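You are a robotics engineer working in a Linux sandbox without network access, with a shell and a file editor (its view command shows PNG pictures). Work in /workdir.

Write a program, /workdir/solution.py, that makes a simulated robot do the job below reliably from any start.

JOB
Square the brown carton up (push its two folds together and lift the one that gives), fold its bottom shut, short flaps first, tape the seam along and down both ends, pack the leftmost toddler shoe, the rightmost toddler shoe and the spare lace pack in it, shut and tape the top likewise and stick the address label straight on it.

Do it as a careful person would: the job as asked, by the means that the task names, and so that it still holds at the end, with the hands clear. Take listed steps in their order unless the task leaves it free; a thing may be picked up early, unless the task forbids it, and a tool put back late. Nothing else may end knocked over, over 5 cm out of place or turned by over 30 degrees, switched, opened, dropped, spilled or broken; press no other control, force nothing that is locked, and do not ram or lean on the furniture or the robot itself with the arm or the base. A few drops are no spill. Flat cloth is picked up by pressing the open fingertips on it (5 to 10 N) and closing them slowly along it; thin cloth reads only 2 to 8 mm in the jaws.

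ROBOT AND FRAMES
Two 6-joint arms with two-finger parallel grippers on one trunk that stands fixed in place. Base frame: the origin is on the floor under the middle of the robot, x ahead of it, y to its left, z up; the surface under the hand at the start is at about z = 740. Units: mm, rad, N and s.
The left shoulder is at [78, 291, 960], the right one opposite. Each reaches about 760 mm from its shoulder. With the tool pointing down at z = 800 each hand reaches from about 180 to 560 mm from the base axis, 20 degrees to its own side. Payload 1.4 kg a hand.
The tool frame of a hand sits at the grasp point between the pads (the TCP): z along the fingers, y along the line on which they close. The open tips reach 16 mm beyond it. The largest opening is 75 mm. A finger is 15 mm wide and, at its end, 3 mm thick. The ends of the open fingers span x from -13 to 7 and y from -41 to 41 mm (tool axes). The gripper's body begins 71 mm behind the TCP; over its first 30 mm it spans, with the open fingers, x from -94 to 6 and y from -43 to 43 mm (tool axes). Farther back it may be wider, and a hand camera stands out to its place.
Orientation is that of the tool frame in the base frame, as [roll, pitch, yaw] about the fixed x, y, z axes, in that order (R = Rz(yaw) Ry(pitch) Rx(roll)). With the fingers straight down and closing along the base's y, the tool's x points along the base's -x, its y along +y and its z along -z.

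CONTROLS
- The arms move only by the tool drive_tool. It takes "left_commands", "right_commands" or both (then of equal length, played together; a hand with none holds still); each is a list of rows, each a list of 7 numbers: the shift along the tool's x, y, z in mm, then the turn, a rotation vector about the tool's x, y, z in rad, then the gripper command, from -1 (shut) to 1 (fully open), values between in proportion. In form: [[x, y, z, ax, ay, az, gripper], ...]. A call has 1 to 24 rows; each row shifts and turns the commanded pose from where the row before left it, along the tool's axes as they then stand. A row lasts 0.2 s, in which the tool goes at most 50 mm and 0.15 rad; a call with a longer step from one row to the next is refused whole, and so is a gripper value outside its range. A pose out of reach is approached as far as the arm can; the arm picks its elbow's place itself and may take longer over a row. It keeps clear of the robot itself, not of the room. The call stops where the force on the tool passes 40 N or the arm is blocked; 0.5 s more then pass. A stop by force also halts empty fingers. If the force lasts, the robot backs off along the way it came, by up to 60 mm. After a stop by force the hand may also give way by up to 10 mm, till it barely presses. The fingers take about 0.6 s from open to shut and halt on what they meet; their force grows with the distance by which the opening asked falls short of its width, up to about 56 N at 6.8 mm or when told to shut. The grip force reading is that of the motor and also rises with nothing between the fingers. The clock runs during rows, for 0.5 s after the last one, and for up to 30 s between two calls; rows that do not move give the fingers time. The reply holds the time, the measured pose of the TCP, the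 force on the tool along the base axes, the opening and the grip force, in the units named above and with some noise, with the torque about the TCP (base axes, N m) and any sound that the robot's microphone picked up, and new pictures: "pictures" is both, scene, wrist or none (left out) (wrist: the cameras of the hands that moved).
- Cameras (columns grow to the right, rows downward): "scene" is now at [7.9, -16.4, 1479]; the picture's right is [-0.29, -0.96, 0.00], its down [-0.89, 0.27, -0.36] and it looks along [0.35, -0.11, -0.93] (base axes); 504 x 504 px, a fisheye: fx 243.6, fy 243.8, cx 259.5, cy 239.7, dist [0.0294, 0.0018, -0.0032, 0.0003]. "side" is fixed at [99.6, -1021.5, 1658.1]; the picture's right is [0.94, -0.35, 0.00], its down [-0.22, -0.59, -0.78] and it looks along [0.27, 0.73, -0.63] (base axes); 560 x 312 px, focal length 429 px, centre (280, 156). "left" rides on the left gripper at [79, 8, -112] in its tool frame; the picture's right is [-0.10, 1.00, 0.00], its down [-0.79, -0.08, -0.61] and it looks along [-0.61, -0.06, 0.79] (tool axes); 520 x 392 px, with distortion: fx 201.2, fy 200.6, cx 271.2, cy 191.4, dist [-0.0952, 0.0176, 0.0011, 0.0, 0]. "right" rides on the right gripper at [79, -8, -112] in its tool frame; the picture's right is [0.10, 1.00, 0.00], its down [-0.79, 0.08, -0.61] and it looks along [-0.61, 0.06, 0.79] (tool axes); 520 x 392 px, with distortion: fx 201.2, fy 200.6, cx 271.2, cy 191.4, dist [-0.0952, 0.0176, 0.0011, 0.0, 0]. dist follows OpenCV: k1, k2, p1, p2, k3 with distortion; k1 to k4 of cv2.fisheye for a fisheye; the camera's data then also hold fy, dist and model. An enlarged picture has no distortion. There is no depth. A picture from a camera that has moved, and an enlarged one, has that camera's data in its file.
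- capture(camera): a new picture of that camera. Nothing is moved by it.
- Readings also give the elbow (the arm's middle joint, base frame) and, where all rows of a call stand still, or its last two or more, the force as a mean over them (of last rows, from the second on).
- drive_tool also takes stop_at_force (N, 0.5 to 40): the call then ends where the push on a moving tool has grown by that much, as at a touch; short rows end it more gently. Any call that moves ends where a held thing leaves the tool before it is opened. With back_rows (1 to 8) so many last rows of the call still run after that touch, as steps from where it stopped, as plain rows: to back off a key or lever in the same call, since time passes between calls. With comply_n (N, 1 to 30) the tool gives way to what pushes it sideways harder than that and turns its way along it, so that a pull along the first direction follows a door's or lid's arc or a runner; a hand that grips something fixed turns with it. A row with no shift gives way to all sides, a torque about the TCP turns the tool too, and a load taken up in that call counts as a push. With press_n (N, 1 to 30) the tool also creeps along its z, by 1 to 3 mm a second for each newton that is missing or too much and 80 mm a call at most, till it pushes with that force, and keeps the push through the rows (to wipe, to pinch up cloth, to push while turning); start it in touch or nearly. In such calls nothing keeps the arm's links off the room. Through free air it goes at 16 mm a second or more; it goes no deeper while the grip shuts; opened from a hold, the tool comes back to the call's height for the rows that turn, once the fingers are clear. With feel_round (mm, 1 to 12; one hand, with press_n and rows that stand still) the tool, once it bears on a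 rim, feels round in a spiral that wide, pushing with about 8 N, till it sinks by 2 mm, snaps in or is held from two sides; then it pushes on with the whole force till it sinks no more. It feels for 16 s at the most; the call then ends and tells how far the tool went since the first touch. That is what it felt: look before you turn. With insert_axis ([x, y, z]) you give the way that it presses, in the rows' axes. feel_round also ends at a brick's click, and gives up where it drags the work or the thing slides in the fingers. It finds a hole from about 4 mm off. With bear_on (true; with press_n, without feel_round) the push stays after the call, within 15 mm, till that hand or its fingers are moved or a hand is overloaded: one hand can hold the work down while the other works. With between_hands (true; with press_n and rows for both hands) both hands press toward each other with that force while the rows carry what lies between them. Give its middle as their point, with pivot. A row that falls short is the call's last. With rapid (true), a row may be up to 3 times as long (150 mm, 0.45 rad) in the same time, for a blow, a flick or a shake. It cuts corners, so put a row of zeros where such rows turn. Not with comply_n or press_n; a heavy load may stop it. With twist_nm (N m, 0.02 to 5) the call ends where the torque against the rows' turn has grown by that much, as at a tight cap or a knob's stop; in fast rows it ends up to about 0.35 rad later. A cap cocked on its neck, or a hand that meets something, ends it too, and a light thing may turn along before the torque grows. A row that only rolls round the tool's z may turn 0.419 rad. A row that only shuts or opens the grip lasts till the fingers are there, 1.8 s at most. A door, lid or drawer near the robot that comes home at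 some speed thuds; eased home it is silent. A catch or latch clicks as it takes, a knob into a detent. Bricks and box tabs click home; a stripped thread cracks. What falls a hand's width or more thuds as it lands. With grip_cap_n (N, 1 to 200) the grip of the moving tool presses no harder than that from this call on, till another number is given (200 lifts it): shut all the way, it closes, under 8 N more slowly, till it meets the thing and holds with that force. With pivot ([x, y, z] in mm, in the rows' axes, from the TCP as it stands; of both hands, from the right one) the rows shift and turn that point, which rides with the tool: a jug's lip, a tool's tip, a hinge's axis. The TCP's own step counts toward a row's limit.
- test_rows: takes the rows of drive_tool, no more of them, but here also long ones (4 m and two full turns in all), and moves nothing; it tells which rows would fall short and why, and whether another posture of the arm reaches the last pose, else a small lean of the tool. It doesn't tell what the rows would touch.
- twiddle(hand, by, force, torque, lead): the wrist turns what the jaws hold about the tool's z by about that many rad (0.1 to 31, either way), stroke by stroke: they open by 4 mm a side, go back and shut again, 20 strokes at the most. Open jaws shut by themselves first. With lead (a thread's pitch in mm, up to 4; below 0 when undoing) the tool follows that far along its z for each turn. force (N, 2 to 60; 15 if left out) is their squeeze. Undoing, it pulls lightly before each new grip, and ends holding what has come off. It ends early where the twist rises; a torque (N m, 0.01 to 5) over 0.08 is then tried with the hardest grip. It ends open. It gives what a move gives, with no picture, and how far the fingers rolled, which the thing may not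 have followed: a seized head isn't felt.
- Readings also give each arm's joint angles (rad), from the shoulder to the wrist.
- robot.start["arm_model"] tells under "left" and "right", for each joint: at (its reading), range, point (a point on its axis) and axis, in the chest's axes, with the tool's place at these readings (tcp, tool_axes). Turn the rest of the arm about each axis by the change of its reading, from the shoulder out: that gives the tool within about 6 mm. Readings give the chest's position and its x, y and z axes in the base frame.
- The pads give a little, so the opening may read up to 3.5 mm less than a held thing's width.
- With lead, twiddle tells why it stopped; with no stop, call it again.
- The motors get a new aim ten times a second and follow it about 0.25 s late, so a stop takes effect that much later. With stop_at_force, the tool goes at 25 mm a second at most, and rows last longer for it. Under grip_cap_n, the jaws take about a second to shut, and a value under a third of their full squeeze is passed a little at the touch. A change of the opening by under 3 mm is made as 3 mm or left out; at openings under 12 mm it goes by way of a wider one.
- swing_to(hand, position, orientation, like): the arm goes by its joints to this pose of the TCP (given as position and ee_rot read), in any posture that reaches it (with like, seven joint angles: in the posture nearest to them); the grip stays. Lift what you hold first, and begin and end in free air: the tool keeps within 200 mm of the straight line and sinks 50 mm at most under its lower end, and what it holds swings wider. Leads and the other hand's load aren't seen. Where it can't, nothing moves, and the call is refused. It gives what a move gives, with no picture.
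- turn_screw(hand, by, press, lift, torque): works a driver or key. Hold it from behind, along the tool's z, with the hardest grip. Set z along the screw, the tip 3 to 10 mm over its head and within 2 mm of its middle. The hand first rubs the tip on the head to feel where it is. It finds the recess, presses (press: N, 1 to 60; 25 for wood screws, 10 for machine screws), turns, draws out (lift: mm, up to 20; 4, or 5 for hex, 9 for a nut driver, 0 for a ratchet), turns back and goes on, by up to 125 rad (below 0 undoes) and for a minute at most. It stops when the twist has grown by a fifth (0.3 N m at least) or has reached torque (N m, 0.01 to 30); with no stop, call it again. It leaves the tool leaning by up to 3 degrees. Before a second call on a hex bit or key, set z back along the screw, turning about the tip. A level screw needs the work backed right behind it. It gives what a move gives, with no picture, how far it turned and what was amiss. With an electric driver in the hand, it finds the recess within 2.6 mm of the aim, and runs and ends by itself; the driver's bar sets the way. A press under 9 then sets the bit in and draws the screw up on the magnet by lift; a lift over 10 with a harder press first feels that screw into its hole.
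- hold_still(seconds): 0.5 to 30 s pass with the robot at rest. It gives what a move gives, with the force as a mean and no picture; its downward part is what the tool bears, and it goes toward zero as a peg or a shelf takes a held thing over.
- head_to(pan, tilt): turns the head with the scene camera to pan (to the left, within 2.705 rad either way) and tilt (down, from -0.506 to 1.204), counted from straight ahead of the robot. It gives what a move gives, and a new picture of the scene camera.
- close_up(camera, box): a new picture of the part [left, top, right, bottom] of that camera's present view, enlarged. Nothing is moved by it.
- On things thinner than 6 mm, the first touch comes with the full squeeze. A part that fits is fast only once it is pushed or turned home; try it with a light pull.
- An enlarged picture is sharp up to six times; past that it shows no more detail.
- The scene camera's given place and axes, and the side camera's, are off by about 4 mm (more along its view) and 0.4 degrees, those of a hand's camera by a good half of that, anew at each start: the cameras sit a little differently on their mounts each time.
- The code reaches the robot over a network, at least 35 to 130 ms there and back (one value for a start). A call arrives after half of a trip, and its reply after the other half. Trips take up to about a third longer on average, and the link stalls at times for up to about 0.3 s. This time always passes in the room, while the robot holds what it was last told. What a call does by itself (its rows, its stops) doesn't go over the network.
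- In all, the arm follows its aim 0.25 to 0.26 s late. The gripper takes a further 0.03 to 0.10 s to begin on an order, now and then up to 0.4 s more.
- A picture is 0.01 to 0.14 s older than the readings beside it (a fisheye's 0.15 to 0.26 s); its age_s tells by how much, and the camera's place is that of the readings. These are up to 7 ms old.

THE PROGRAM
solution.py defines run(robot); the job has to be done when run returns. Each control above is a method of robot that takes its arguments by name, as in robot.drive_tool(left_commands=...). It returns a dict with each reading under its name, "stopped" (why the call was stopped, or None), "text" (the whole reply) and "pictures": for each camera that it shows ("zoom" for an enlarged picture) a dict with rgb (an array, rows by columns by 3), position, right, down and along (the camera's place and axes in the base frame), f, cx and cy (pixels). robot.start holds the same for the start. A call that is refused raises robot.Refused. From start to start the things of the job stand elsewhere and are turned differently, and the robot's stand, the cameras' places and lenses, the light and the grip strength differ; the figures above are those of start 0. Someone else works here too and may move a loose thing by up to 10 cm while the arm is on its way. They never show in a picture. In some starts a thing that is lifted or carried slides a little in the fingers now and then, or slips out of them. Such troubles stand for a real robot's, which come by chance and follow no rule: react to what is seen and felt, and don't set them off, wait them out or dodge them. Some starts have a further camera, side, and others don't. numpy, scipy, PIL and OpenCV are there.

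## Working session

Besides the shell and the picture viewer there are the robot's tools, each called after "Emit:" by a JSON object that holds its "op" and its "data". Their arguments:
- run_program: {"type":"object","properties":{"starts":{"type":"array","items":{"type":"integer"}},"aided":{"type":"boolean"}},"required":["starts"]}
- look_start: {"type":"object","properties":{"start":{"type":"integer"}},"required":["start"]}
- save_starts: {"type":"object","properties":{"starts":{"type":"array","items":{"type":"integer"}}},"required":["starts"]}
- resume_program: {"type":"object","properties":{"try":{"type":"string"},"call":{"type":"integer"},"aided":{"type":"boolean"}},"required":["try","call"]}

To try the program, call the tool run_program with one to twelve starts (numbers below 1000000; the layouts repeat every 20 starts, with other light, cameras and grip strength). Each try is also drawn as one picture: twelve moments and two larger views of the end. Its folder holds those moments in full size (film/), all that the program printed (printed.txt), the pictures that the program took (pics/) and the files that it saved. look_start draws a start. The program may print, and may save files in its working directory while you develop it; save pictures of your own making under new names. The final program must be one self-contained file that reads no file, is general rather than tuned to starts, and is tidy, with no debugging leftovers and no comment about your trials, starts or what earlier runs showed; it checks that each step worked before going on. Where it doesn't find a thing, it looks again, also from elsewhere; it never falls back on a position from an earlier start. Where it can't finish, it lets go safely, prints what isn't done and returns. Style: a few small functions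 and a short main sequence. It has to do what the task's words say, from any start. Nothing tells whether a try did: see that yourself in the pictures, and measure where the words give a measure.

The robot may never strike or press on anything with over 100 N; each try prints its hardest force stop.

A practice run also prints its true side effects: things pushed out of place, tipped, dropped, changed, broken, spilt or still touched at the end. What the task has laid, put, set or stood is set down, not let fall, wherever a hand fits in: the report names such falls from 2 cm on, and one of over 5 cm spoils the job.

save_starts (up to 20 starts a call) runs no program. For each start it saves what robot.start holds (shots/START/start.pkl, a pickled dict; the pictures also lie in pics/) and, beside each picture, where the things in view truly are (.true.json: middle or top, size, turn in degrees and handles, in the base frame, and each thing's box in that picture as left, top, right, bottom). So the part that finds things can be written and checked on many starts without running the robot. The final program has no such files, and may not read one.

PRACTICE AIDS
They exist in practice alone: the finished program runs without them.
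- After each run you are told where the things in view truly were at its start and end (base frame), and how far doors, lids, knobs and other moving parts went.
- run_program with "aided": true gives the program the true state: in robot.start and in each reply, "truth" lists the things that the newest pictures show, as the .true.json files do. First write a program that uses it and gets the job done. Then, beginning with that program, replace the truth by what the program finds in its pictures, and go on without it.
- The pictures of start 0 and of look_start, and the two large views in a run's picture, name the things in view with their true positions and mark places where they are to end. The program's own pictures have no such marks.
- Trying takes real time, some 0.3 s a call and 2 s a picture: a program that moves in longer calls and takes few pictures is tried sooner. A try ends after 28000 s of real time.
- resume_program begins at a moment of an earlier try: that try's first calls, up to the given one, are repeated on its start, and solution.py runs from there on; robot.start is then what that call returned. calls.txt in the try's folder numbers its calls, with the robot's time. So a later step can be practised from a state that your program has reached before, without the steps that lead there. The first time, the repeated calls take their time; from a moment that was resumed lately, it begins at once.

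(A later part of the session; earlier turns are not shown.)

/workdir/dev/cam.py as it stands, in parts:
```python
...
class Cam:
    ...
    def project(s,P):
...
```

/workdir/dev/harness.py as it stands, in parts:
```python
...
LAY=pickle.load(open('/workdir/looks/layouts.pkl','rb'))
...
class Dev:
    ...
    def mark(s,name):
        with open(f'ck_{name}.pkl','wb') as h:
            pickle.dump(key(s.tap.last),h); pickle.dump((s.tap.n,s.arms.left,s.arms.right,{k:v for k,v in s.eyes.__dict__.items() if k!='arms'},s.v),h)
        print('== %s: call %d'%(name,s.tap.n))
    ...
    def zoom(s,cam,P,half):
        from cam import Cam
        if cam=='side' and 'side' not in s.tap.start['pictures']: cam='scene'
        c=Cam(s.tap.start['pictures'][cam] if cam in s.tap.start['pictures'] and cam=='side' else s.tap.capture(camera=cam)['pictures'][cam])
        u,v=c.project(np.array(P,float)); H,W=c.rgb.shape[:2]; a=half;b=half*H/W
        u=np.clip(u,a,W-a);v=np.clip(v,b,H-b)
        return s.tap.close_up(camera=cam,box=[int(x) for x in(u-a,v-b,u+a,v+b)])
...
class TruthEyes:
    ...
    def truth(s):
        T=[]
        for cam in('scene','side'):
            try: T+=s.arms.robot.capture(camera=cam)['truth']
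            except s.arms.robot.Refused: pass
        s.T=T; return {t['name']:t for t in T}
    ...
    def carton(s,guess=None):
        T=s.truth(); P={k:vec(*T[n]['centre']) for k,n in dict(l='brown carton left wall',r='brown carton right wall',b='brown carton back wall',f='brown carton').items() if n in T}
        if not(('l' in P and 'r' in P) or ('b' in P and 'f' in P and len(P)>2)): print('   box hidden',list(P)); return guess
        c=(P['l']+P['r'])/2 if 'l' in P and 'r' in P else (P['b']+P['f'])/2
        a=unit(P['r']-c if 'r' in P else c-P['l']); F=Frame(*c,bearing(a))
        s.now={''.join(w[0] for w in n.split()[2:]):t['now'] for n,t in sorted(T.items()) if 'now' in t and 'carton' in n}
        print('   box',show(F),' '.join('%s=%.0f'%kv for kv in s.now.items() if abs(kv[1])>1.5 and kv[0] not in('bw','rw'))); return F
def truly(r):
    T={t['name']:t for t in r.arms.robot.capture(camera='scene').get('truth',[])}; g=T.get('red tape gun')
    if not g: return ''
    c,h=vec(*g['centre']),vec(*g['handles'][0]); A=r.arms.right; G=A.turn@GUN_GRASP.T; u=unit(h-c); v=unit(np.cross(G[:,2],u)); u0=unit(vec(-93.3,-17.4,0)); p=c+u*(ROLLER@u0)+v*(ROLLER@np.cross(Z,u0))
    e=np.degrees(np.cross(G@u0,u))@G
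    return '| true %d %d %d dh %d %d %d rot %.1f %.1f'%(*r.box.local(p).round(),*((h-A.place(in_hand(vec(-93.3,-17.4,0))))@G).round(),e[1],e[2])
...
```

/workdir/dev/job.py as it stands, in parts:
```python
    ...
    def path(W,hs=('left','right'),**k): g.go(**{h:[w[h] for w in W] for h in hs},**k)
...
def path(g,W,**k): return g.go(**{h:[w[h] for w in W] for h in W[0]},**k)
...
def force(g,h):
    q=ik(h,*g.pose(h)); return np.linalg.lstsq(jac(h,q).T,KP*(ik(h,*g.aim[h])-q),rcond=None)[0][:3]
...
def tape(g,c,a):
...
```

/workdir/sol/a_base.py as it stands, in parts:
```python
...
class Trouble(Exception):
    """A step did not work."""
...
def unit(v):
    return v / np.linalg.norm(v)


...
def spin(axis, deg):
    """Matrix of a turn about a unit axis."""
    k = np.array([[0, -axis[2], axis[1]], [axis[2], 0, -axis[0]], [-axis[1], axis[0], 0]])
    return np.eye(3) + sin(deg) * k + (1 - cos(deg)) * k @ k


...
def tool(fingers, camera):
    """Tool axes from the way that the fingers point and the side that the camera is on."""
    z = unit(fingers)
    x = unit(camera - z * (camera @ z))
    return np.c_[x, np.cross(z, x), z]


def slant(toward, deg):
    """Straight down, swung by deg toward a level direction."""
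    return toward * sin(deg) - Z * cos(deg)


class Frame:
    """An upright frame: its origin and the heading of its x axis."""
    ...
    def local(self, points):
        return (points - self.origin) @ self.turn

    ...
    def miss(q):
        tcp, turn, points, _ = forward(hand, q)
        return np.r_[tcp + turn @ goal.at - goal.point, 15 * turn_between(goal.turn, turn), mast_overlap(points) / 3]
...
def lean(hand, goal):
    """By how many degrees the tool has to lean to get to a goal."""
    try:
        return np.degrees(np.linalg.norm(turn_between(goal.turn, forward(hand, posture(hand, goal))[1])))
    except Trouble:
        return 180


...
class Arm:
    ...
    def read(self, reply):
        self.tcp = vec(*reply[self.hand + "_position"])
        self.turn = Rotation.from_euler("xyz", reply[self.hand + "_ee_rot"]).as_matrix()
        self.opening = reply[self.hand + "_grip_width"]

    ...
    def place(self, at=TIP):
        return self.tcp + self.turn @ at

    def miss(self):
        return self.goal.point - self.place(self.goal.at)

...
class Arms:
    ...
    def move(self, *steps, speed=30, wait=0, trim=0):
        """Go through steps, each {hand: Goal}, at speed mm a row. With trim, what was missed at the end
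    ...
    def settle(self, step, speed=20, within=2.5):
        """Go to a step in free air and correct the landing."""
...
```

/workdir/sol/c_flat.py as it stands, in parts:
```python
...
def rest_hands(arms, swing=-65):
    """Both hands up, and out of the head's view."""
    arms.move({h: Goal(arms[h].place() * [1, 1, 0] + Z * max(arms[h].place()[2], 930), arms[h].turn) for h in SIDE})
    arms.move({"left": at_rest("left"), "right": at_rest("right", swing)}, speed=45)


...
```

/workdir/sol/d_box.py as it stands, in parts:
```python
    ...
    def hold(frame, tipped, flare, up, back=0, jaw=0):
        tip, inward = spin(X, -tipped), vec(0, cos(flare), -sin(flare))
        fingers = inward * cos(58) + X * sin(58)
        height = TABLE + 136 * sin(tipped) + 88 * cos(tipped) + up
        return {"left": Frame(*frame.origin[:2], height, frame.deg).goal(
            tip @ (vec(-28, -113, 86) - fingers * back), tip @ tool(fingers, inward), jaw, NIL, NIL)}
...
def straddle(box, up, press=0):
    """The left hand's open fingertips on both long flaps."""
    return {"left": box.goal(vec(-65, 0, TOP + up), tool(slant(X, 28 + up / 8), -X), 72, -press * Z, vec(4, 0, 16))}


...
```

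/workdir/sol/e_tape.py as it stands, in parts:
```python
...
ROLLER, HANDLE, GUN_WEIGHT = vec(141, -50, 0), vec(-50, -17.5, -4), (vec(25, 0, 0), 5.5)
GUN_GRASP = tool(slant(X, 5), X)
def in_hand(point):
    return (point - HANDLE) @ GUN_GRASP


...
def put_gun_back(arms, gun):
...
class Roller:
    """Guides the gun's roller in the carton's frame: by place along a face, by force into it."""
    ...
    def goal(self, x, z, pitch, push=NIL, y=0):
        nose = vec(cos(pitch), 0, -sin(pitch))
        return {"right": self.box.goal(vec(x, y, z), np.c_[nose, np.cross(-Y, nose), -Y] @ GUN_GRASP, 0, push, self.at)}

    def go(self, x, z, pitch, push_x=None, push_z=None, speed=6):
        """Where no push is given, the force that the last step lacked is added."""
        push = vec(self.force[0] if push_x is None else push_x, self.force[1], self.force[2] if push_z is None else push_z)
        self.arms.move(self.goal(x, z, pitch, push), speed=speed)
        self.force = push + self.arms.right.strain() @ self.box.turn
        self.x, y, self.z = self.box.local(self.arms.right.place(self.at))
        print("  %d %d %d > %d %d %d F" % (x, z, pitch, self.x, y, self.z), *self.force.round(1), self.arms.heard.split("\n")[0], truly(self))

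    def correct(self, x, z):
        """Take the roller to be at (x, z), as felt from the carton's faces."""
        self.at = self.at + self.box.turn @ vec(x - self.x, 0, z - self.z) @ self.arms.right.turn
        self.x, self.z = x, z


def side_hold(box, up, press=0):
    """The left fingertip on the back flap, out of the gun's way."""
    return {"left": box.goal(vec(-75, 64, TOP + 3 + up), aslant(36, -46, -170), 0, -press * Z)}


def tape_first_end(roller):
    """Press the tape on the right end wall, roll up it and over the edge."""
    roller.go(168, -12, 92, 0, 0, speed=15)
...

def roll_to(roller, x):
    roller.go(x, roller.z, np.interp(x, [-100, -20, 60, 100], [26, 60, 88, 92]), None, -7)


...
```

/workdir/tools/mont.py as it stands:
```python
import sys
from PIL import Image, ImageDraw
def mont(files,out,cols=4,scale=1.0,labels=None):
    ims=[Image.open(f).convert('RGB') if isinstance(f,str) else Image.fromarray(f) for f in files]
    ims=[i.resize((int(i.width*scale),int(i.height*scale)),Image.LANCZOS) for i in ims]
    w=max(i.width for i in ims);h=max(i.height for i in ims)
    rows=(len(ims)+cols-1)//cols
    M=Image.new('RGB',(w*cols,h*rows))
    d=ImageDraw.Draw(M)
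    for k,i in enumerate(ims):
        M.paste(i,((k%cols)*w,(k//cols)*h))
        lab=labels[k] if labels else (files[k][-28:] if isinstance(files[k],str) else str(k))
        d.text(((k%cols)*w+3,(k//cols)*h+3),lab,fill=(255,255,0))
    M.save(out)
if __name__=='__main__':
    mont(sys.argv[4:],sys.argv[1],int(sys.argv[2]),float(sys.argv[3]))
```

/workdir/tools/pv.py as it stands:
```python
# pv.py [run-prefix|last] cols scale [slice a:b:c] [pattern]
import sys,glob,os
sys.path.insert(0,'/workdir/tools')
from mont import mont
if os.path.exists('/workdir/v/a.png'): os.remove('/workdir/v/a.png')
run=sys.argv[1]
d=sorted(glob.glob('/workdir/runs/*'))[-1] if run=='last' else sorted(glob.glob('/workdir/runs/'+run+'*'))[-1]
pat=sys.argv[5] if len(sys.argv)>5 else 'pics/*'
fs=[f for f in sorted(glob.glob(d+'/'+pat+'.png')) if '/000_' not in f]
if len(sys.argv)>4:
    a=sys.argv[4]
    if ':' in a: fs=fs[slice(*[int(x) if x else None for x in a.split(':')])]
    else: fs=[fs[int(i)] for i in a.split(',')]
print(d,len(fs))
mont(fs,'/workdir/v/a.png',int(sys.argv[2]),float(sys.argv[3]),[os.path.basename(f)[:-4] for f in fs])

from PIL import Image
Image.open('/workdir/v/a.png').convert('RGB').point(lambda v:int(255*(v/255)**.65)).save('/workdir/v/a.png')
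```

```bash
cd /workdir && cat > /tmp/t.py <<'E'
import sys; sys.path.insert(0,'/workdir/dev')
from mock import *
def piv(F,x,z,al,ar,tl,tr):
    return {'left':Goal(F.at(vec(x,90,0))*[1,1,0]+z*Z,F.turn@spin(Y,-al)@tool(slant(-Y,tl),-X),0,NIL,16*Z),
            'right':Goal(F.at(vec(x,-90,0))*[1,1,0]+z*Z,F.turn@spin(Y,-ar)@tool(slant(Y,tr),cam),0,NIL,16*Z)}
for cam,n in((-X,'-x'),(-Y,'-y'),(X,'x')):
  for al,ar in((30,0),(50,0),(70,20)):
    print(n,al,ar)
    for st in STATIONS:
        F=Frame(*st[:2],0,st[2])
        print('  ',st,[tuple(int(lean(h,g)) for h,g in piv(F,x,z,al,ar,52,52).items()) for x,z in((45,810),(45,960),(-45,920),(-45,860))])
E
python /tmp/t.py
```

```text
-x 30 0
   (430, -180, -48) [(22, 0), (26, 0), (10, 0), (7, 0)]
   (445, -140, -45) [(19, 0), (23, 0), (7, 0), (5, 0)]
   (410, -210, -51) [(24, 0), (29, 0), (11, 0), (9, 0)]
   (455, -105, -41) [(14, 0), (19, 0), (4, 0), (1, 0)]
   (390, -235, -55) [(28, 0), (32, 0), (14, 0), (12, 0)]
   (375, -255, -58) [(31, 0), (35, 0), (17, 0), (14, 0)]
   (415, -150, -48) [(17, 0), (22, 0), (6, 0), (3, 0)]
-x 50 0
   (430, -180, -48) [(10, 0), (14, 0), (0, 0), (0, 0)]
   (445, -140, -45) [(6, 0), (11, 0), (0, 0), (0, 0)]
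   (410, -210, -51) [(12, 0), (16, 0), (0, 0), (0, 0)]
   (455, -105, -41) [(3, 0), (7, 0), (0, 0), (0, 0)]
   (390, -235, -55) [(16, 0), (19, 0), (2, 0), (0, 0)]
   (375, -255, -58) [(19, 0), (22, 0), (5, 0), (3, 0)]
   (415, -150, -48) [(5, 0), (9, 0), (0, 0), (0, 0)]
-x 70 20
   (430, -180, -48) [(0, 0), (1, 0), (0, 0), (0, 0)]
   (445, -140, -45) [(0, 0), (0, 0), (0, 0), (0, 0)]
   (410, -210, -51) [(1, 0), (3, 0), (0, 0), (0, 1)]
   (455, -105, -41) [(0, 0), (0, 0), (0, 0), (0, 0)]
   (390, -235, -55) [(5, 0), (7, 0), (0, 0), (0, 4)]
   (375, -255, -58) [(8, 0), (10, 0), (0, 0), (0, 6)]
   (415, -150, -48) [(0, 0), (0, 0), (0, 0), (0, 0)]
-y 30 0
   (430, -180, -48) [(22, 0), (26, 0), (10, 0), (7, 0)]
   (445, -140, -45) [(19, 0), (23, 0), (7, 0), (5, 0)]
   (410, -210, -51) [(24, 0), (29, 0), (11, 0), (9, 0)]
   (455, -105, -41) [(14, 0), (19, 0), (4, 0), (1, 0)]
   (390, -235, -55) [(28, 0), (32, 0), (14, 0), (12, 0)]
   (375, -255, -58) [(31, 0), (35, 0), (17, 0), (14, 0)]
   (415, -150, -48) [(17, 0), (22, 0), (6, 0), (3, 0)]
-y 50 0
   (430, -180, -48) [(10, 0), (14, 0), (0, 0), (0, 0)]
   (445, -140, -45) [(6, 0), (11, 0), (0, 0), (0, 0)]
   (410, -210, -51) [(12, 0), (16, 0), (0, 0), (0, 0)]
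   (455, -105, -41) [(3, 0), (7, 0), (0, 0), (0, 0)]
   (390, -235, -55) [(16, 0), (19, 0), (2, 0), (0, 0)]
   (375, -255, -58) [(19, 0), (22, 0), (5, 0), (3, 0)]
   (415, -150, -48) [(5, 0), (9, 0), (0, 0), (0, 0)]
-y 70 20
   (430, -180, -48) [(0, 0), (1, 0), (0, 0), (0, 0)]
   (445, -140, -45) [(0, 0), (0, 0), (0, 0), (0, 0)]
   (410, -210, -51) [(1, 0), (3, 0), (0, 0), (0, 1)]
   (455, -105, -41) [(0, 0), (0, 0), (0, 0), (0, 0)]
   (390, -235, -55) [(5, 1), (7, 0), (0, 0), (0, 4)]
   (375, -255, -58) [(8, 3), (10, 0), (0, 0), (0, 5)]
   (415, -150, -48) [(0, 0), (0, 0), (0, 0), (0, 0)]
x 30 0
   (430, -180, -48) [(22, 9), (26, 9), (10, 0), (7, 2)]
   (445, -140, -45) [(19, 6), (23, 6), (7, 0), (5, 0)]
   (410, -210, -51) [(24, 13), (29, 12), (11, 0), (9, 6)]
   (455, -105, -41) [(14, 5), (19, 5), (4, 0), (1, 0)]
   (390, -235, -55) [(28, 17), (32, 13), (14, 0), (12, 9)]
   (375, -255, -58) [(31, 20), (35, 15), (17, 0), (14, 10)]
   (415, -150, -48) [(17, 4), (22, 4), (6, 0), (3, 4)]
x 50 0
   (430, -180, -48) [(10, 9), (14, 9), (0, 0), (0, 2)]
   (445, -140, -45) [(6, 6), (11, 6), (0, 0), (0, 0)]
   (410, -210, -51) [(12, 13), (16, 12), (0, 0), (0, 6)]
   (455, -105, -41) [(3, 5), (7, 5), (0, 0), (0, 0)]
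   (390, -235, -55) [(16, 17), (19, 13), (2, 0), (0, 9)]
   (375, -255, -58) [(19, 20), (22, 15), (5, 0), (3, 10)]
   (415, -150, -48) [(5, 4), (9, 4), (0, 0), (0, 4)]
x 70 20
   (430, -180, -48) [(0, 16), (1, 15), (0, 1), (0, 10)]
   (445, -140, -45) [(0, 12), (0, 12), (0, 0), (0, 5)]
   (410, -210, -51) [(1, 21), (3, 16), (0, 2), (0, 14)]
   (455, -105, -41) [(0, 12), (0, 12), (0, 1), (0, 1)]
   (390, -235, -55) [(5, 24), (7, 16), (0, 2), (0, 17)]
   (375, -255, -58) [(8, 27), (10, 17), (0, 2), (0, 18)]
   (415, -150, -48) [(0, 13), (0, 10), (0, 0), (0, 9)]
```

```bash
cd /workdir && cat > solution.py <<'E'
import sys; sys.path.insert(0,'/workdir/dev')
from harness import *
def axle(box,x,z,push=0,gap=0):
    turns={'left':spin(Y,-45)@tool(slant(-Y,48),-X),'right':tool(slant(Y,52),-Y)}
    return {h:box.goal(vec(x,k*(90+gap),z-box.origin[2]),turns[h],0,push*vec(0,-k,0.07),16*Z) for h,k in SIDE.items()}
def run(robot):
    d=Dev(robot); arms,eyes=d.arms,d.eyes
    box=eyes.carton()
    def st(tag):
        T=eyes.truth(); P={k:box.local(vec(*T[n]['centre'])) for k,n in dict(l='brown carton left wall',r='brown carton right wall',b='brown carton back wall',f='brown carton').items() if n in T}
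        try:
            c=(P['l']+P['r'])/2 if 'l' in P and 'r' in P else (P['b']+P['f'])/2
            a=unit(P['r']-c if 'r' in P else c-P['l']); b=unit(P['b']-c if 'b' in P else c-P['f']); R=np.c_[a,b,np.cross(a,b)]
            print(tag,'phi %.0f'%np.degrees(np.arctan2(a[2],a[0])),'c',c.round(),'b',(b*57).round(),*[((box.local(arms[h].place(16*Z))-c)@R).round() for h in SIDE],*[arms[h].miss().round() for h in SIDE])
        except KeyError: print(tag,list(P))
    z0=box.origin[2]-36
    arms.move(axle(box,40,960,0,35),speed=45)
    arms.settle(axle(box,40,z0,0,22))
    arms.move(axle(box,40,z0),axle(box,40,z0,7),speed=6,wait=2); st('grip'); d.mark('grip')
    for z in (880,915,950,965):
        arms.move(axle(box,40,z,7),speed=12,wait=1); st(z)
    d.zoom('side',box.origin,70)
    for x,z in((40,935),(10,925),(-20,912),(-40,890),(-40,860),(-40,830)):
        arms.move(axle(box,x,z,7),speed=10,wait=1); st(z)
    arms.move(axle(box,-40,830),axle(box,-40,830,0,30),speed=8)
    arms.move(axle(box,-40,990,0,50)); st('end')
    d.zoom('side',box.origin,70); eyes.carton(); d.mark('flipped')
E
```

```text
(no output)
```

Emit:
{"op": "resume_program", "data": {"try": "066", "call": 327, "aided": true}}

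```text
refused: try: one of 059_start8, 060_start8, 061_start8, 062_start8, 063_start8, 064_start8, 065_start8, 066_start8, 067_start8, 068_start8, 069_start8, 070_start8
```

Emit:
{"op": "resume_program", "data": {"try": "066_start8", "call": 327, "aided": true}}

```text
start 8: the program crashed; ended at 408 s after 2 calls; force stops 0; side effects: none; picture: runs/071_start8/film.png
truly, at the start (base frame, mm): toddler shoe middle [606.0, -82.0, 771.0], turned -146.0 degrees; brown carton inside top [330.0, -186.0, 828.0], turned -149.0 degrees; toddler shoe middle [529.0, -128.0, 771.0], turned -152.0 degrees; spare lace pack middle [454.0, -3.0, 754.0], turned -85.0 degrees; address label middle [647.0, -244.0, 815.0], turned -149.0 degrees; brown carton back wall middle [208.0, -313.0, 752.0], turned to 178.0 degrees (shut 90.0, open 0.0); brown carton left wall middle [383.0, -206.0, 749.0], turned to 2.0 degrees (shut 90.0, open 0.0); brown carton front top flap middle [402.0, -304.0, 742.0], turned to 0.0 degrees (shut 90.0, open 0.0); brown carton front bottom flap middle [304.0, -144.0, 742.0], turned to 0.0 degrees (shut 90.0, open 0.0); brown carton back top flap middle [257.0, -393.0, 752.0], turned to 0.0 degrees (shut 90.0, open 0.0); brown carton back bottom flap middle [160.0, -233.0, 752.0], turned to 0.0 degrees (shut 90.0, open 0.0); brown carton left top flap middle [430.0, -283.0, 749.0], turned to 0.0 degrees (shut 90.0, open 0.0); brown carton left bottom flap middle [337.0, -129.0, 749.0], turned to 0.0 degrees (shut 90.0, open 0.0); label feeder middle [660.0, -266.0, 777.0], turned -149.0 degrees; carton leaflet middle [504.0, -634.0, 873.0], turned -149.0 degrees; red tape gun middle [59.0, -609.0, 769.0], turned 31.0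 degrees
truly, at the end (base frame, mm): brown carton middle [295.0, -380.0, 876.0], turned -139.0 degrees; toddler shoe middle [606.0, -82.0, 771.0], turned -146.0 degrees; toddler shoe middle [529.0, -128.0, 771.0], turned -152.0 degrees; spare lace pack middle [454.0, -3.0, 754.0], turned -85.0 degrees; address label middle [647.0, -244.0, 815.0], turned -149.0 degrees; brown carton right bottom flap middle [292.0, -500.0, 922.0], turned to 91.9 degrees (shut 90.0, open 0.0); brown carton right wall middle [259.0, -528.0, 876.0], turned to 87.8 degrees (shut 90.0, open 0.0); brown carton front bottom flap middle [317.0, -404.0, 955.0], turned to 49.0 degrees (shut 90.0, open 0.0); brown carton back bottom flap middle [382.0, -488.0, 953.0], turned to 53.5 degrees (shut 90.0, open 0.0); brown carton right top flap middle [259.0, -528.0, 787.0], turned to -0.1 degrees (shut 90.0, open 0.0); brown carton back wall middle [405.0, -514.0, 876.0], turned to 92.2 degrees (shut 90.0, open 0.0); brown carton left bottom flap middle [408.0, -394.0, 923.0], turned to 90.4 degrees (shut 90.0, open 0.0); red tape gun middle [69.0, -615.0, 769.0], turned 24.0 degrees; brown carton front top flap middle [296.0, -381.0, 783.0], turned to 1.6 degrees (shut 90.0, open 0.0); brown carton left wall middle [441.0, -367.0, 876.0], turned to 87.8 degrees (shut 90.0, open 0.0); brown carton back top flap middle [405.0, -514.0, 783.0], turned to -0.3 degrees (shut 90.0, open 0.0)
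truly, parts that move: brown carton back wall turns from 90 (shut) to 0 (open) degrees: 178 at the start, 87.9 to 178 on the way, 92.2 at the end; brown carton left wall turns from 90 (shut) to 0 (open) degrees: 2 at the start, 2 to 92.1 on the way, 87.8 at the end; brown carton front top flap turns from 90 (shut) to 0 (open) degrees: 0 at the start, -0.1 to 5.9 on the way, 1.6 at the end; brown carton front bottom flap turns from 90 (shut) to 0 (open) degrees: 0 at the start, 0 to 90.3 on the way, 49 at the end; brown carton back top flap turns from 90 (shut) to 0 (open) degrees: 0 at the start, -0.3 to 0 on the way, -0.3 at the end; brown carton back bottom flap turns from 90 (shut) to 0 (open) degrees: 0 at the start, 0 to 90.3 on the way, 53.5 at the end; brown carton left top flap turns from 90 (shut) to 0 (open) degrees: 0 at the start, 0 to 0 on the way, 0 at the end; brown carton left bottom flap turns from 90 (shut) to 0 (open) degrees: 0 at the start, 0 to 90.6 on the way, 90.4 at the end
resumed runs/066_start8/ck_back.pkl
   box (350,-448,876,-139) bbf=54 fbf=49 ftf=2 lbf=90 lw=88 rbf=92
Traceback (most recent call last):
  File "solution.py", line 17, in run
    arms.move(axle(box,40,960,0,35),speed=45)
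    ~~~~~~~~~^^^^^^^^^^^^^^^^^^^^^^^^^^^^^^^^
  File "/workdir/sol/a_base.py", line 277, in move
    aims = {h: self[h].aim(step[h]) if h in step else self[h].told for h in hands}
               ~~~~~~~~~~~^^^^^^^^^
  File "/workdir/sol/a_base.py", line 216, in aim
    q = posture(self.hand, goal)
  File "/workdir/sol/a_base.py", line 170, in posture
    raise Trouble(f"the {hand} hand can't reach {goal.point.round()}")
S.Trouble: the left hand can't reach [ 403. -568.  960.]
```

```bash
cd /workdir
ls runs/069_start8/pics runs/067_start8/pics | grep -v json | tr '\n' ' '; ls runs/065_start8/pics | grep -c scene.png; python tools/pv.py 069 2 1 0:3 'pics/*zoom*'
```

```text
runs/067_start8/pics: 243_side.png 289_scene.png 291_scene.png 293_scene.png 295_scene.png 296_zoom.png 298_scene.png 300_scene.png 302_scene.png 303_scene.png 304_zoom.png 306_scene.png 308_scene.png 310_scene.png 311_scene.png 312_zoom.png  runs/069_start8/pics: 290_scene.png 291_scene.png 292_side.png 293_zoom.png 295_scene.png 296_scene.png 297_side.png 298_zoom.png 300_scene.png 301_scene.png 302_side.png 303_zoom.png 305_scene.png 306_scene.png 307_side.png 308_zoom.png 43
/workdir/runs/069_start8 3
```

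View /workdir/v/a.png

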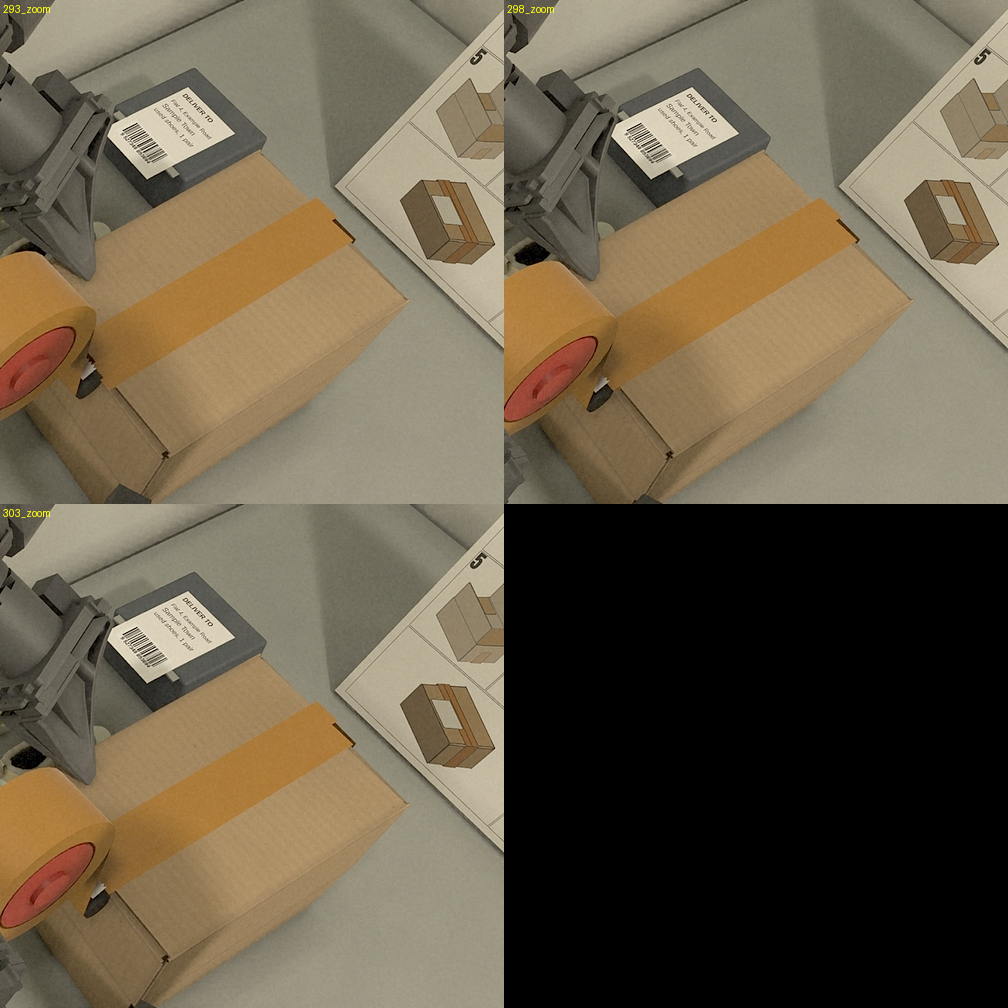

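```bash
cd /workdir && cat runs/066_start8/printed.txt | cut -c1-130 | head -70
```

```text
resumed runs/065_start8/ck_hold.pkl
  168 -12 92 > 177 4 -4 F -0.3 -0.8 -0.9  | true 155 11 12 
  146 -12 92 > 157 0 -10 F -2.3 0.2 -1.2  | true 136 6 6 
  157 -12 92 > 157 0 -12 F -3.0 -0.3 -0.8  | true 137 8 6 
  157 -12 92 > 154 0 -13 F -5.3 -0.7 -0.4  rip | true 135 7 6 
  154 4 92 > 154 0 2 F -5.5 -1.2 0.1  rip | true 137 7 20 
  154 20 92 > 154 0 19 F -5.5 -1.2 0.3  rip | true 139 6 36 
  154 32 92 > 153 0 33 F -5.4 -1.0 -0.0  | true 137 7 51 
  154 38 92 > 153 0 40 F -2.0 -0.8 -0.9  | true 132 6 59 
  154 43 92 > 153 -1 42 F -2.2 -0.3 -1.0  | true 132 6 60 
  154 48 92 > 151 -1 46 F -2.1 0.4 -1.0  | true 131 4 65 
  154 53 92 > 143 0 51 F -1.4 -0.2 -0.7  | true 122 5 70 
  154 58 92 > 136 -3 53 F -1.1 -0.5 0.1  | true 116 2 72 
  137 55 92 > 147 3 60 F -0.4 -1.0 -0.5  | true 125 9 77 
  137 60 92 > 141 0 56 F -0.4 -1.5 -0.2  | true 120 4 74 
  137 53 92 > 132 -6 44 F -0.5 -0.1 -5.6  rip | true 112 1 64 
  114 44 92 > 113 -1 46 F -0.4 1.3 -8.1  rip | true 91 5 65 
  80 65 90 > 85 1 66 F -0.7 1.0 -7.1  | true 82 7 66 
  60 66 88 > 64 2 67 F -0.9 -0.4 -6.3  | true 62 6 66 
  40 67 81 > 39 0 69 F -0.7 0.5 -8.0  rip | true 37 5 66 
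   ! 249 heard: rip, rip
  15 69 72 > 15 3 73 F -0.7 -0.1 -7.0  rip, rip | true 15 7 65 
  -10 73 63 > -9 1 75 F -0.7 0.0 -7.3  rip | true -5 3 65 
  -35 75 53 > -35 0 74 F -0.9 -0.8 -6.4  rip | true -28 6 65 
  -60 74 43 > -57 -1 70 F -2.5 -2.9 -5.1  rip | true -43 7 66 
  -80 70 34 > -80 -3 67 F -1.5 -1.2 -7.1  rip | true -65 7 65 
  -95 67 28 > -93 -2 65 F -1.6 -0.9 -6.7  | true -79 12 64 
  -104 65 26 > -102 -1 65 F -1.6 -0.6 -7.0  rip | true -89 9 65 
  -111 65 26 > -110 0 65 F -1.7 -0.7 -6.9  | true -96 14 66 
  -118 65 26 > -119 1 64 F -1.9 -1.2 -6.8  | true -103 14 66 
  -125 64 26 > -128 0 64 F -1.2 -0.7 -7.2  rip | true -114 13 64 
  -132 64 26 > -134 0 63 F -0.8 -0.5 -7.1  | true -119 16 65 
  -139 63 26 > -154 3 45 F -0.2 -1.2 -2.6  | true -142 16 44 
  -160 41 26 > -152 -6 45 F -0.1 0.1 -0.7  | true -139 9 45 
  -152 38 26 > -152 1 41 F -0.2 -0.3 -1.4  | true -142 17 41 
  -152 38 26 > -147 0 40 F 0.9 -1.2 -1.3  | true -138 14 40 
  -147 38 26 > -146 -2 40 F 6.2 0.1 -2.0  | true -138 14 41 
  -146 25 26 > -146 0 28 F 5.7 0.1 -2.7  | true -138 17 29 
  -146 12 26 > -147 0 13 F 5.4 -0.1 -2.8  | true -138 18 14 
  -147 0 26 > -146 1 0 F 5.1 -0.8 -2.7  | true -139 19 0 
  -146 -12 26 > -147 0 -11 F 5.6 -0.8 -3.0  | true -139 18 -11 
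   box (381,-222,876,-57) bbf=90 fbf=90 lbf=90 lw=88 rbf=92
  -147 -12 38 > -149 3 -11 F 4.6 -2.2 -2.6  | true -137 18 -11 
  -149 -12 45 > -150 0 -13 F 5.3 -1.7 -2.6  | true -139 13 -16 
  -150 -12 52 > -143 -3 -10 F 5.2 0.4 -4.3  | true -133 8 -15 
  -143 -12 59 > -152 8 -2 F 5.8 1.4 -6.3  | true -142 15 -7 
  -152 -12 66 > -159 11 2 F 5.3 1.0 -7.9  | true -148 15 -3 
  -159 -12 73 > -166 15 7 F 5.0 -1.3 -8.4  | true -154 16 1 
  -186 -12 73 > -189 7 -5 F -0.1 -5.0 1.9  | true -174 3 -14 
  -199 90 73 > -188 -16 70 F -0.3 -5.0 3.1  | true -175 -22 63 
   ! 310 heard: snap
== taped: call 311
   box (394,-224,876,-52) bbf=90 fbf=90 lbf=90 lw=88 rbf=92
== back: call 327
```

```bash
cd /workdir && python - <<'E'
import re
s=open('sol/e_tape.py').read()
s=s.replace('''        self.x, self.z = x, z

''','''        self.x, self.z = x, z

    def align(self, eyes):
        """See how far to the side the roller truly is."""
        arm, across = self.arms.right, self.box.turn[:, 1]
        off = (eyes.roller() - arm.place(self.at)) @ across
        print("  align %.0f" % off)
        self.at = self.at + off * across @ arm.turn

''',1)
s=s[:s.index('def roll_to')]+'''def roll_to(roller, x, press=7):
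    roller.go(x, roller.z, np.interp(x, [-100, -20, 60, 100], [26, 60, 88, 92]), None, -press)


def tape_far_end(roller, eyes):
    """Roll on till the roller drops over the edge, then down the left end wall, and tip the blade into the tape."""
    top = roller.z
    for x in range(-104, -180, -7):
        roll_to(roller, x, 5.5)
        if roller.z < top - 10:
            break
    roller.go(roller.x - 6, top - 24, 26, 0, 0)
    roller.align(eyes)
    roller.go(roller.x, top - 27, 26)
    roller.go(roller.x, top - 27, 26, 2)
    for down in (27, 40, 53, 66, 78):
        roller.go(roller.x, top - down, 26, 5.5)
        if roller.force[2] < -9:
            raise Trouble("the gun catches on the carton's edge")
    spy("far")
    for pitch in range(36, 62, 5):
        roller.go(roller.x, top - down, pitch, 5, -2)
        if "snap" in roller.arms.heard:
            break
    roller.go(roller.x - 25, top - down, 30, 0, 0, speed=10)
    roller.go(roller.x - 10, top + 25, 35, 0, 0, speed=15)


def tape_seam(arms, eyes, box):
    roller = Roller(arms, box)
    arms.move(roller.goal(175, 110, 92), speed=25)
    roller.go(172, 20, 92, 0, 0, speed=15)
    roller.align(eyes)
    tape_first_end(roller)
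    for x in (80, 60):
        roll_to(roller, x)
    arms.move(straddle(box, 35), speed=10)
    arms.move(side_hold(box, 35))
    arms.settle(side_hold(box, 10))
    arms.move(side_hold(box, 0), side_hold(box, 0, 12), side_hold(box, 0, 24), speed=6, trim=3)
    for x in (40, 15, -10, -35, -60, -80, -95):
        if x in (15, -80):
            roller.align(eyes)
        roll_to(roller, x)
    tape_far_end(roller, eyes)
    arms.move(roller.goal(60, 120, 85), speed=25)
    arms.move(side_hold(box, 0), side_hold(box, 60), speed=15)
'''
open('sol/e_tape.py','w').write(s)
h=open('dev/harness.py').read()
h=h.replace("def truly(r):","""    def roller(s):
        g=s.truth().get('red tape gun'); c,h=vec(*g['centre']),vec(*g['handles'][0]); G=s.arms.right.turn@GUN_GRASP.T; u=unit(h-c); v=unit(np.cross(G[:,2],u)); u0=unit(vec(-93.3,-17.4,0))
        from cam import Cam
        cam=Cam(s.arms.robot.capture(camera='scene')['pictures']['scene']); uu,vv=cam.project(s.arms.right.place(in_hand(vec(60,-10,20)))); r=s.arms.robot.close_up(camera='scene',box=[int(uu-55),int(vv-55),int(uu+55),int(vv+55)])
        p=c+u*(ROLLER@u0)+v*(ROLLER@np.cross(Z,u0))
        pickle.dump((r['pictures']['zoom'],s.arms.right.tcp,s.arms.right.turn,c,h,p),open('hub_%d.pkl'%s.arms.robot.n,'wb'))
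        return p
def truly(r):""")
open('dev/harness.py','w').write(h)
s=open('solution.py').read()
s=s.replace("    box=eyes.carton()\n","""    box=Frame(383,-220,876,-57); gun=Frame(*LAY[8]['gun'][0][:2],769,LAY[8]['gun'][0][2])
    tape_seam(arms,eyes,box); put_gun_back(arms,gun); rest_hands(arms)
    box=eyes.carton(); d.zoom('scene',box.origin,75); d.mark('taped')
""")
open('solution.py','w').write(s)
E
```

```text
(no output)
```

Emit:
{"op": "resume_program", "data": {"try": "065_start8", "call": 202, "aided": true}}

```text
start 8: the program crashed; ended at 356 s after 62 calls; force stops 0; side effects: shoe carton back bottom is still touched; parcel gun is still touched; picture: runs/072_start8/film.png
truly, at the start (base frame, mm): toddler shoe middle [606.0, -82.0, 771.0], turned -146.0 degrees; brown carton inside top [330.0, -186.0, 828.0], turned -149.0 degrees; toddler shoe middle [529.0, -128.0, 771.0], turned -152.0 degrees; spare lace pack middle [454.0, -3.0, 754.0], turned -85.0 degrees; address label middle [647.0, -244.0, 815.0], turned -149.0 degrees; brown carton back wall middle [208.0, -313.0, 752.0], turned to 178.0 degrees (shut 90.0, open 0.0); brown carton left wall middle [383.0, -206.0, 749.0], turned to 2.0 degrees (shut 90.0, open 0.0); brown carton front top flap middle [402.0, -304.0, 742.0], turned to 0.0 degrees (shut 90.0, open 0.0); brown carton front bottom flap middle [304.0, -144.0, 742.0], turned to 0.0 degrees (shut 90.0, open 0.0); brown carton back top flap middle [257.0, -393.0, 752.0], turned to 0.0 degrees (shut 90.0, open 0.0); brown carton back bottom flap middle [160.0, -233.0, 752.0], turned to 0.0 degrees (shut 90.0, open 0.0); brown carton left top flap middle [430.0, -283.0, 749.0], turned to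 0.0 degrees (shut 90.0, open 0.0); brown carton left bottom flap middle [337.0, -129.0, 749.0], turned to 0.0 degrees (shut 90.0, open 0.0); label feeder middle [660.0, -266.0, 777.0], turned -149.0 degrees; carton leaflet middle [504.0, -634.0, 873.0], turned -149.0 degrees; red tape gun middle [59.0, -609.0, 769.0], turned 31.0 degrees
truly, at the end (base frame, mm): brown carton middle [308.0, -266.0, 876.0], turned -57.0 degrees; toddler shoe middle [606.0, -82.0, 771.0], turned -146.0 degrees; brown carton inside top [380.0, -219.0, 921.0], turned -57.0 degrees; toddler shoe middle [529.0, -128.0, 771.0], turned -152.0 degrees; spare lace pack middle [454.0, -3.0, 754.0], turned -85.0 degrees; address label middle [647.0, -244.0, 815.0], turned -149.0 degrees; red tape gun middle [239.0, -27.0, 1027.0], turned -47.0 degrees; brown carton left bottom flap middle [338.0, -156.0, 923.0], turned to 90.5 degrees (shut 90.0, open 0.0); brown carton back bottom flap middle [421.0, -200.0, 928.0], turned to 89.3 degrees (shut 90.0, open 0.0); brown carton left wall middle [316.0, -119.0, 876.0], turned to 87.8 degrees (shut 90.0, open 0.0); brown carton back wall middle [457.0, -177.0, 876.0], turned to 92.3 degrees (shut 90.0, open 0.0); brown carton front bottom flap middle [344.0, -242.0, 927.0], turned to 90.2 degrees (shut 90.0, open 0.0); brown carton left top flap middle [316.0, -119.0, 786.0], turned to 0.0 degrees (shut 90.0, open 0.0); brown carton right bottom flap middle [426.0, -287.0, 922.0], turned to 91.9 degrees (shut 90.0, open 0.0); brown carton right wall middle [448.0, -324.0, 876.0], turned to 87.7 degrees (shut 90.0, open 0.0); brown carton front top flap middle [309.0, -265.0, 783.0], turned to 1.8 degrees (shut 90.0, open 0.0)
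truly, parts that move: brown carton back wall turns from 90 (shut) to 0 (open) degrees: 178 at the start, 92.3 to 178 on the way, 92.3 at the end; brown carton left wall turns from 90 (shut) to 0 (open) degrees: 2 at the start, 2 to 87.8 on the way, 87.8 at the end; brown carton front top flap turns from 90 (shut) to 0 (open) degrees: 0 at the start, 0 to 4.9 on the way, 1.8 at the end; brown carton front bottom flap turns from 90 (shut) to 0 (open) degrees: 0 at the start, 0 to 90.3 on the way, 90.2 at the end; brown carton back top flap turns from 90 (shut) to 0 (open) degrees: 0 at the start, 0 to 0 on the way, 0 at the end; brown carton back bottom flap turns from 90 (shut) to 0 (open) degrees: 0 at the start, 0 to 89.3 on the way, 89.3 at the end; brown carton left top flap turns from 90 (shut) to 0 (open) degrees: 0 at the start, 0 to 0 on the way, 0 at the end; brown carton left bottom flap turns from 90 (shut) to 0 (open) degrees: 0 at the start, 0 to 90.5 on the way, 90.5 at the end
resumed runs/065_start8/ck_hold.pkl
  172 20 92 > 180 3 26 F -0.3 -0.5 -1.0  
  align 21
  168 -12 92 > 176 1 -9 F -0.4 -0.7 -0.3  
  146 -12 92 > 159 0 -8 F -2.2 0.4 -1.1  rip 
  159 -12 92 > 157 2 -10 F -2.8 -0.8 -1.0  
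  157 -12 92 > 154 0 -13 F -5.4 -1.2 -0.6  
  154 4 92 > 155 0 2 F -5.6 -1.2 -0.2  rip 
  154 20 92 > 154 0 18 F -5.5 -1.5 0.3  rip 
  154 32 92 > 155 0 32 F -5.5 -1.4 0.2  
  154 38 92 > 154 0 43 F -2.1 -0.1 -1.5  rip 
  154 43 92 > 152 0 43 F -2.1 0.2 -1.9  
  154 48 92 > 151 -1 46 F -2.0 0.3 -1.6  
  154 53 92 > 143 -2 50 F -1.5 0.4 -1.3  
  154 58 92 > 132 -2 51 F -0.8 -0.7 0.2  
  137 53 92 > 144 2 58 F -0.2 -1.2 -0.4  
  137 58 92 > 140 -1 54 F -0.3 -1.3 -0.4  
  137 51 92 > 134 -3 45 F -0.3 -0.5 -6.0  
  114 45 92 > 118 -2 46 F -0.7 1.8 -8.2  rip 
  80 65 90 > 83 0 66 F -0.9 2.3 -7.4  
  60 66 88 > 59 1 67 F -0.8 1.3 -6.7  rip 
  40 67 81 > 40 2 69 F -0.6 -0.1 -6.8  
  align -1
   ! 239 heard: rip, rip
  15 69 72 > 16 1 73 F -0.6 0.7 -7.9  rip, rip 
  -10 73 63 > -10 2 76 F -0.6 0.2 -7.0  rip 
  -35 76 53 > -35 0 76 F -0.7 -0.5 -6.5  rip 
  -60 76 43 > -59 -3 71 F -0.5 0.3 -6.7  rip 
  align 3
  -80 71 34 > -78 -1 68 F -1.2 -0.5 -6.0  rip 
  -95 68 28 > -95 0 66 F -1.1 -0.4 -6.6  
  -104 66 26 > -103 0 66 F -1.1 -0.3 -5.5  rip 
  -111 66 26 > -111 0 66 F -1.0 -0.2 -5.5  
  -118 66 26 > -118 0 65 F -1.0 -0.3 -5.5  rip 
  -125 65 26 > -124 0 65 F -1.7 -1.4 -5.1  
  -132 65 26 > -135 0 64 F -1.0 -0.7 -5.5  
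  -139 64 26 > -151 1 50 F -0.1 -0.3 -2.4  
  -157 42 26 > -150 -2 45 F -0.8 -0.6 -0.3  
  align 6
  -150 39 26 > -152 1 45 F 0.1 0.1 -2.1  
  -152 39 26 > -150 0 43 F 2.0 0.2 -3.2  rip 
  -150 39 26 > -148 0 41 F 5.4 0.1 -3.7  
  -148 26 26 > -148 4 40 F 6.2 0.1 -7.6  
  -148 13 26 > -149 9 36 F 6.2 -1.0 -13.4  
Traceback (most recent call last):
  File "solution.py", line 9, in run
    tape_seam(arms,eyes,box); put_gun_back(arms,gun); rest_hands(arms)
    ~~~~~~~~~^^^^^^^^^^^^^^^
  File "/workdir/sol/e_tape.py", line 141, in tape_seam
    tape_far_end(roller, eyes)
    ~~~~~~~~~~~~^^^^^^^^^^^^^^
  File "/workdir/sol/e_tape.py", line 115, in tape_far_end
    raise Trouble("the gun catches on the carton's edge")
S.Trouble: the gun catches on the carton's edge
```

```bash
cd /workdir && cp solution.py dev/exp072.py && tail -3 runs/072_start8/calls.txt | cut -c1-200; cat > solution.py <<'E'
import sys; sys.path.insert(0,'/workdir/dev')
from harness import *
from cam import Cam
def run(robot):
    box=Frame(383,-220,876,-57); P=box.at(vec(-135,0,55))
    for cam,h in(('left',70),('side',25),('scene',35)):
        c=Cam(robot.capture(camera=cam)['pictures'][cam]); u,v=c.project(P); H,W=c.rgb.shape[:2]; b=h*H/W; v=np.clip(v,b,H-b)
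        robot.close_up(camera=cam,box=[int(u-h),int(v-b),int(u+h),int(v+b)])
E
```

```text
262 353.0 s drive_tool
263 354.2 s drive_tool
264 355.8 s drive_tool
```

Emit:
{"op": "resume_program", "data": {"try": "072_start8", "call": 263, "aided": true}}

```text
start 8: the program ran to its end; ended at 356 s after 6 calls; force stops 0; side effects: shoe carton back bottom is still touched; parcel gun is still touched; picture: runs/073_start8/film.png
truly, at the start (base frame, mm): toddler shoe middle [606.0, -82.0, 771.0], turned -146.0 degrees; brown carton inside top [330.0, -186.0, 828.0], turned -149.0 degrees; toddler shoe middle [529.0, -128.0, 771.0], turned -152.0 degrees; spare lace pack middle [454.0, -3.0, 754.0], turned -85.0 degrees; address label middle [647.0, -244.0, 815.0], turned -149.0 degrees; brown carton back wall middle [208.0, -313.0, 752.0], turned to 178.0 degrees (shut 90.0, open 0.0); brown carton left wall middle [383.0, -206.0, 749.0], turned to 2.0 degrees (shut 90.0, open 0.0); brown carton front top flap middle [402.0, -304.0, 742.0], turned to 0.0 degrees (shut 90.0, open 0.0); brown carton front bottom flap middle [304.0, -144.0, 742.0], turned to 0.0 degrees (shut 90.0, open 0.0); brown carton back top flap middle [257.0, -393.0, 752.0], turned to 0.0 degrees (shut 90.0, open 0.0); brown carton back bottom flap middle [160.0, -233.0, 752.0], turned to 0.0 degrees (shut 90.0, open 0.0); brown carton left top flap middle [430.0, -283.0, 749.0], turned to 0.0 degrees (shut 90.0, open 0.0); brown carton left bottom flap middle [337.0, -129.0, 749.0], turned to 0.0 degrees (shut 90.0, open 0.0); label feeder middle [660.0, -266.0, 777.0], turned -149.0 degrees; carton leaflet middle [504.0, -634.0, 873.0], turned -149.0 degrees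; red tape gun middle [59.0, -609.0, 769.0], turned 31.0 degrees
truly, at the end (base frame, mm): brown carton middle [307.0, -266.0, 876.0], turned -57.0 degrees; toddler shoe middle [606.0, -82.0, 771.0], turned -146.0 degrees; brown carton inside top [379.0, -219.0, 921.0], turned -57.0 degrees; toddler shoe middle [529.0, -128.0, 771.0], turned -152.0 degrees; spare lace pack middle [454.0, -3.0, 754.0], turned -85.0 degrees; address label middle [647.0, -244.0, 815.0], turned -149.0 degrees; red tape gun middle [238.0, -35.0, 1033.0], turned -52.0 degrees; brown carton left bottom flap middle [337.0, -157.0, 923.0], turned to 90.5 degrees (shut 90.0, open 0.0); brown carton back bottom flap middle [420.0, -201.0, 927.0], turned to 89.9 degrees (shut 90.0, open 0.0); brown carton left wall middle [315.0, -120.0, 876.0], turned to 87.8 degrees (shut 90.0, open 0.0); brown carton back wall middle [456.0, -178.0, 876.0], turned to 92.3 degrees (shut 90.0, open 0.0); brown carton front bottom flap middle [343.0, -243.0, 927.0], turned to 90.3 degrees (shut 90.0, open 0.0); brown carton left top flap middle [315.0, -120.0, 786.0], turned to 0.0 degrees (shut 90.0, open 0.0); brown carton right bottom flap middle [425.0, -287.0, 922.0], turned to 91.9 degrees (shut 90.0, open 0.0); brown carton back top flap middle [457.0, -177.0, 783.0], turned to -1.4 degrees (shut 90.0, open 0.0); brown carton right wall middle [447.0, -324.0, 876.0], turned to 87.7 degrees (shut 90.0, open 0.0)
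truly, parts that move: brown carton back wall turns from 90 (shut) to 0 (open) degrees: 178 at the start, 92.3 to 178 on the way, 92.3 at the end; brown carton left wall turns from 90 (shut) to 0 (open) degrees: 2 at the start, 2 to 87.8 on the way, 87.8 at the end; brown carton front top flap turns from 90 (shut) to 0 (open) degrees: 0 at the start, 0 to 5.4 on the way, 2.5 at the end; brown carton front bottom flap turns from 90 (shut) to 0 (open) degrees: 0 at the start, 0 to 90.3 on the way, 90.3 at the end; brown carton back top flap turns from 90 (shut) to 0 (open) degrees: 0 at the start, -1.4 to 0 on the way, -1.4 at the end; brown carton back bottom flap turns from 90 (shut) to 0 (open) degrees: 0 at the start, 0 to 89.9 on the way, 89.9 at the end; brown carton left top flap turns from 90 (shut) to 0 (open) degrees: 0 at the start, 0 to 0 on the way, 0 at the end; brown carton left bottom flap turns from 90 (shut) to 0 (open) degrees: 0 at the start, 0 to 90.5 on the way, 90.5 at the end
```

```bash
cd /workdir && python tools/pv.py last 3 0.8 0:3 'pics/*zoom*'
```

```text
/workdir/runs/073_start8 3
```

View /workdir/v/a.png

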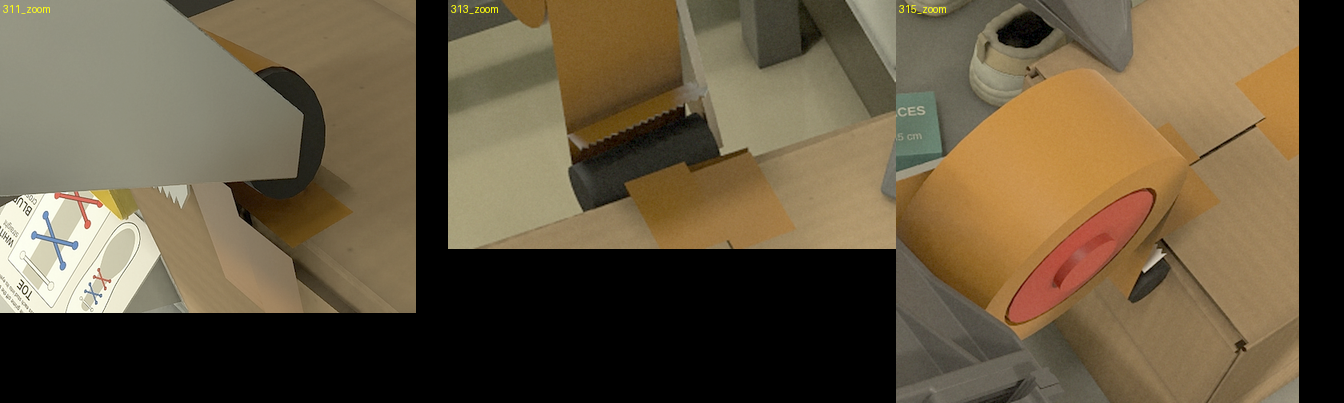

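```bash
cd /workdir && python tools/pv.py 072 4 0.7 0:4 'pics/*zoom*'
```

```text
/workdir/runs/072_start8 4
```

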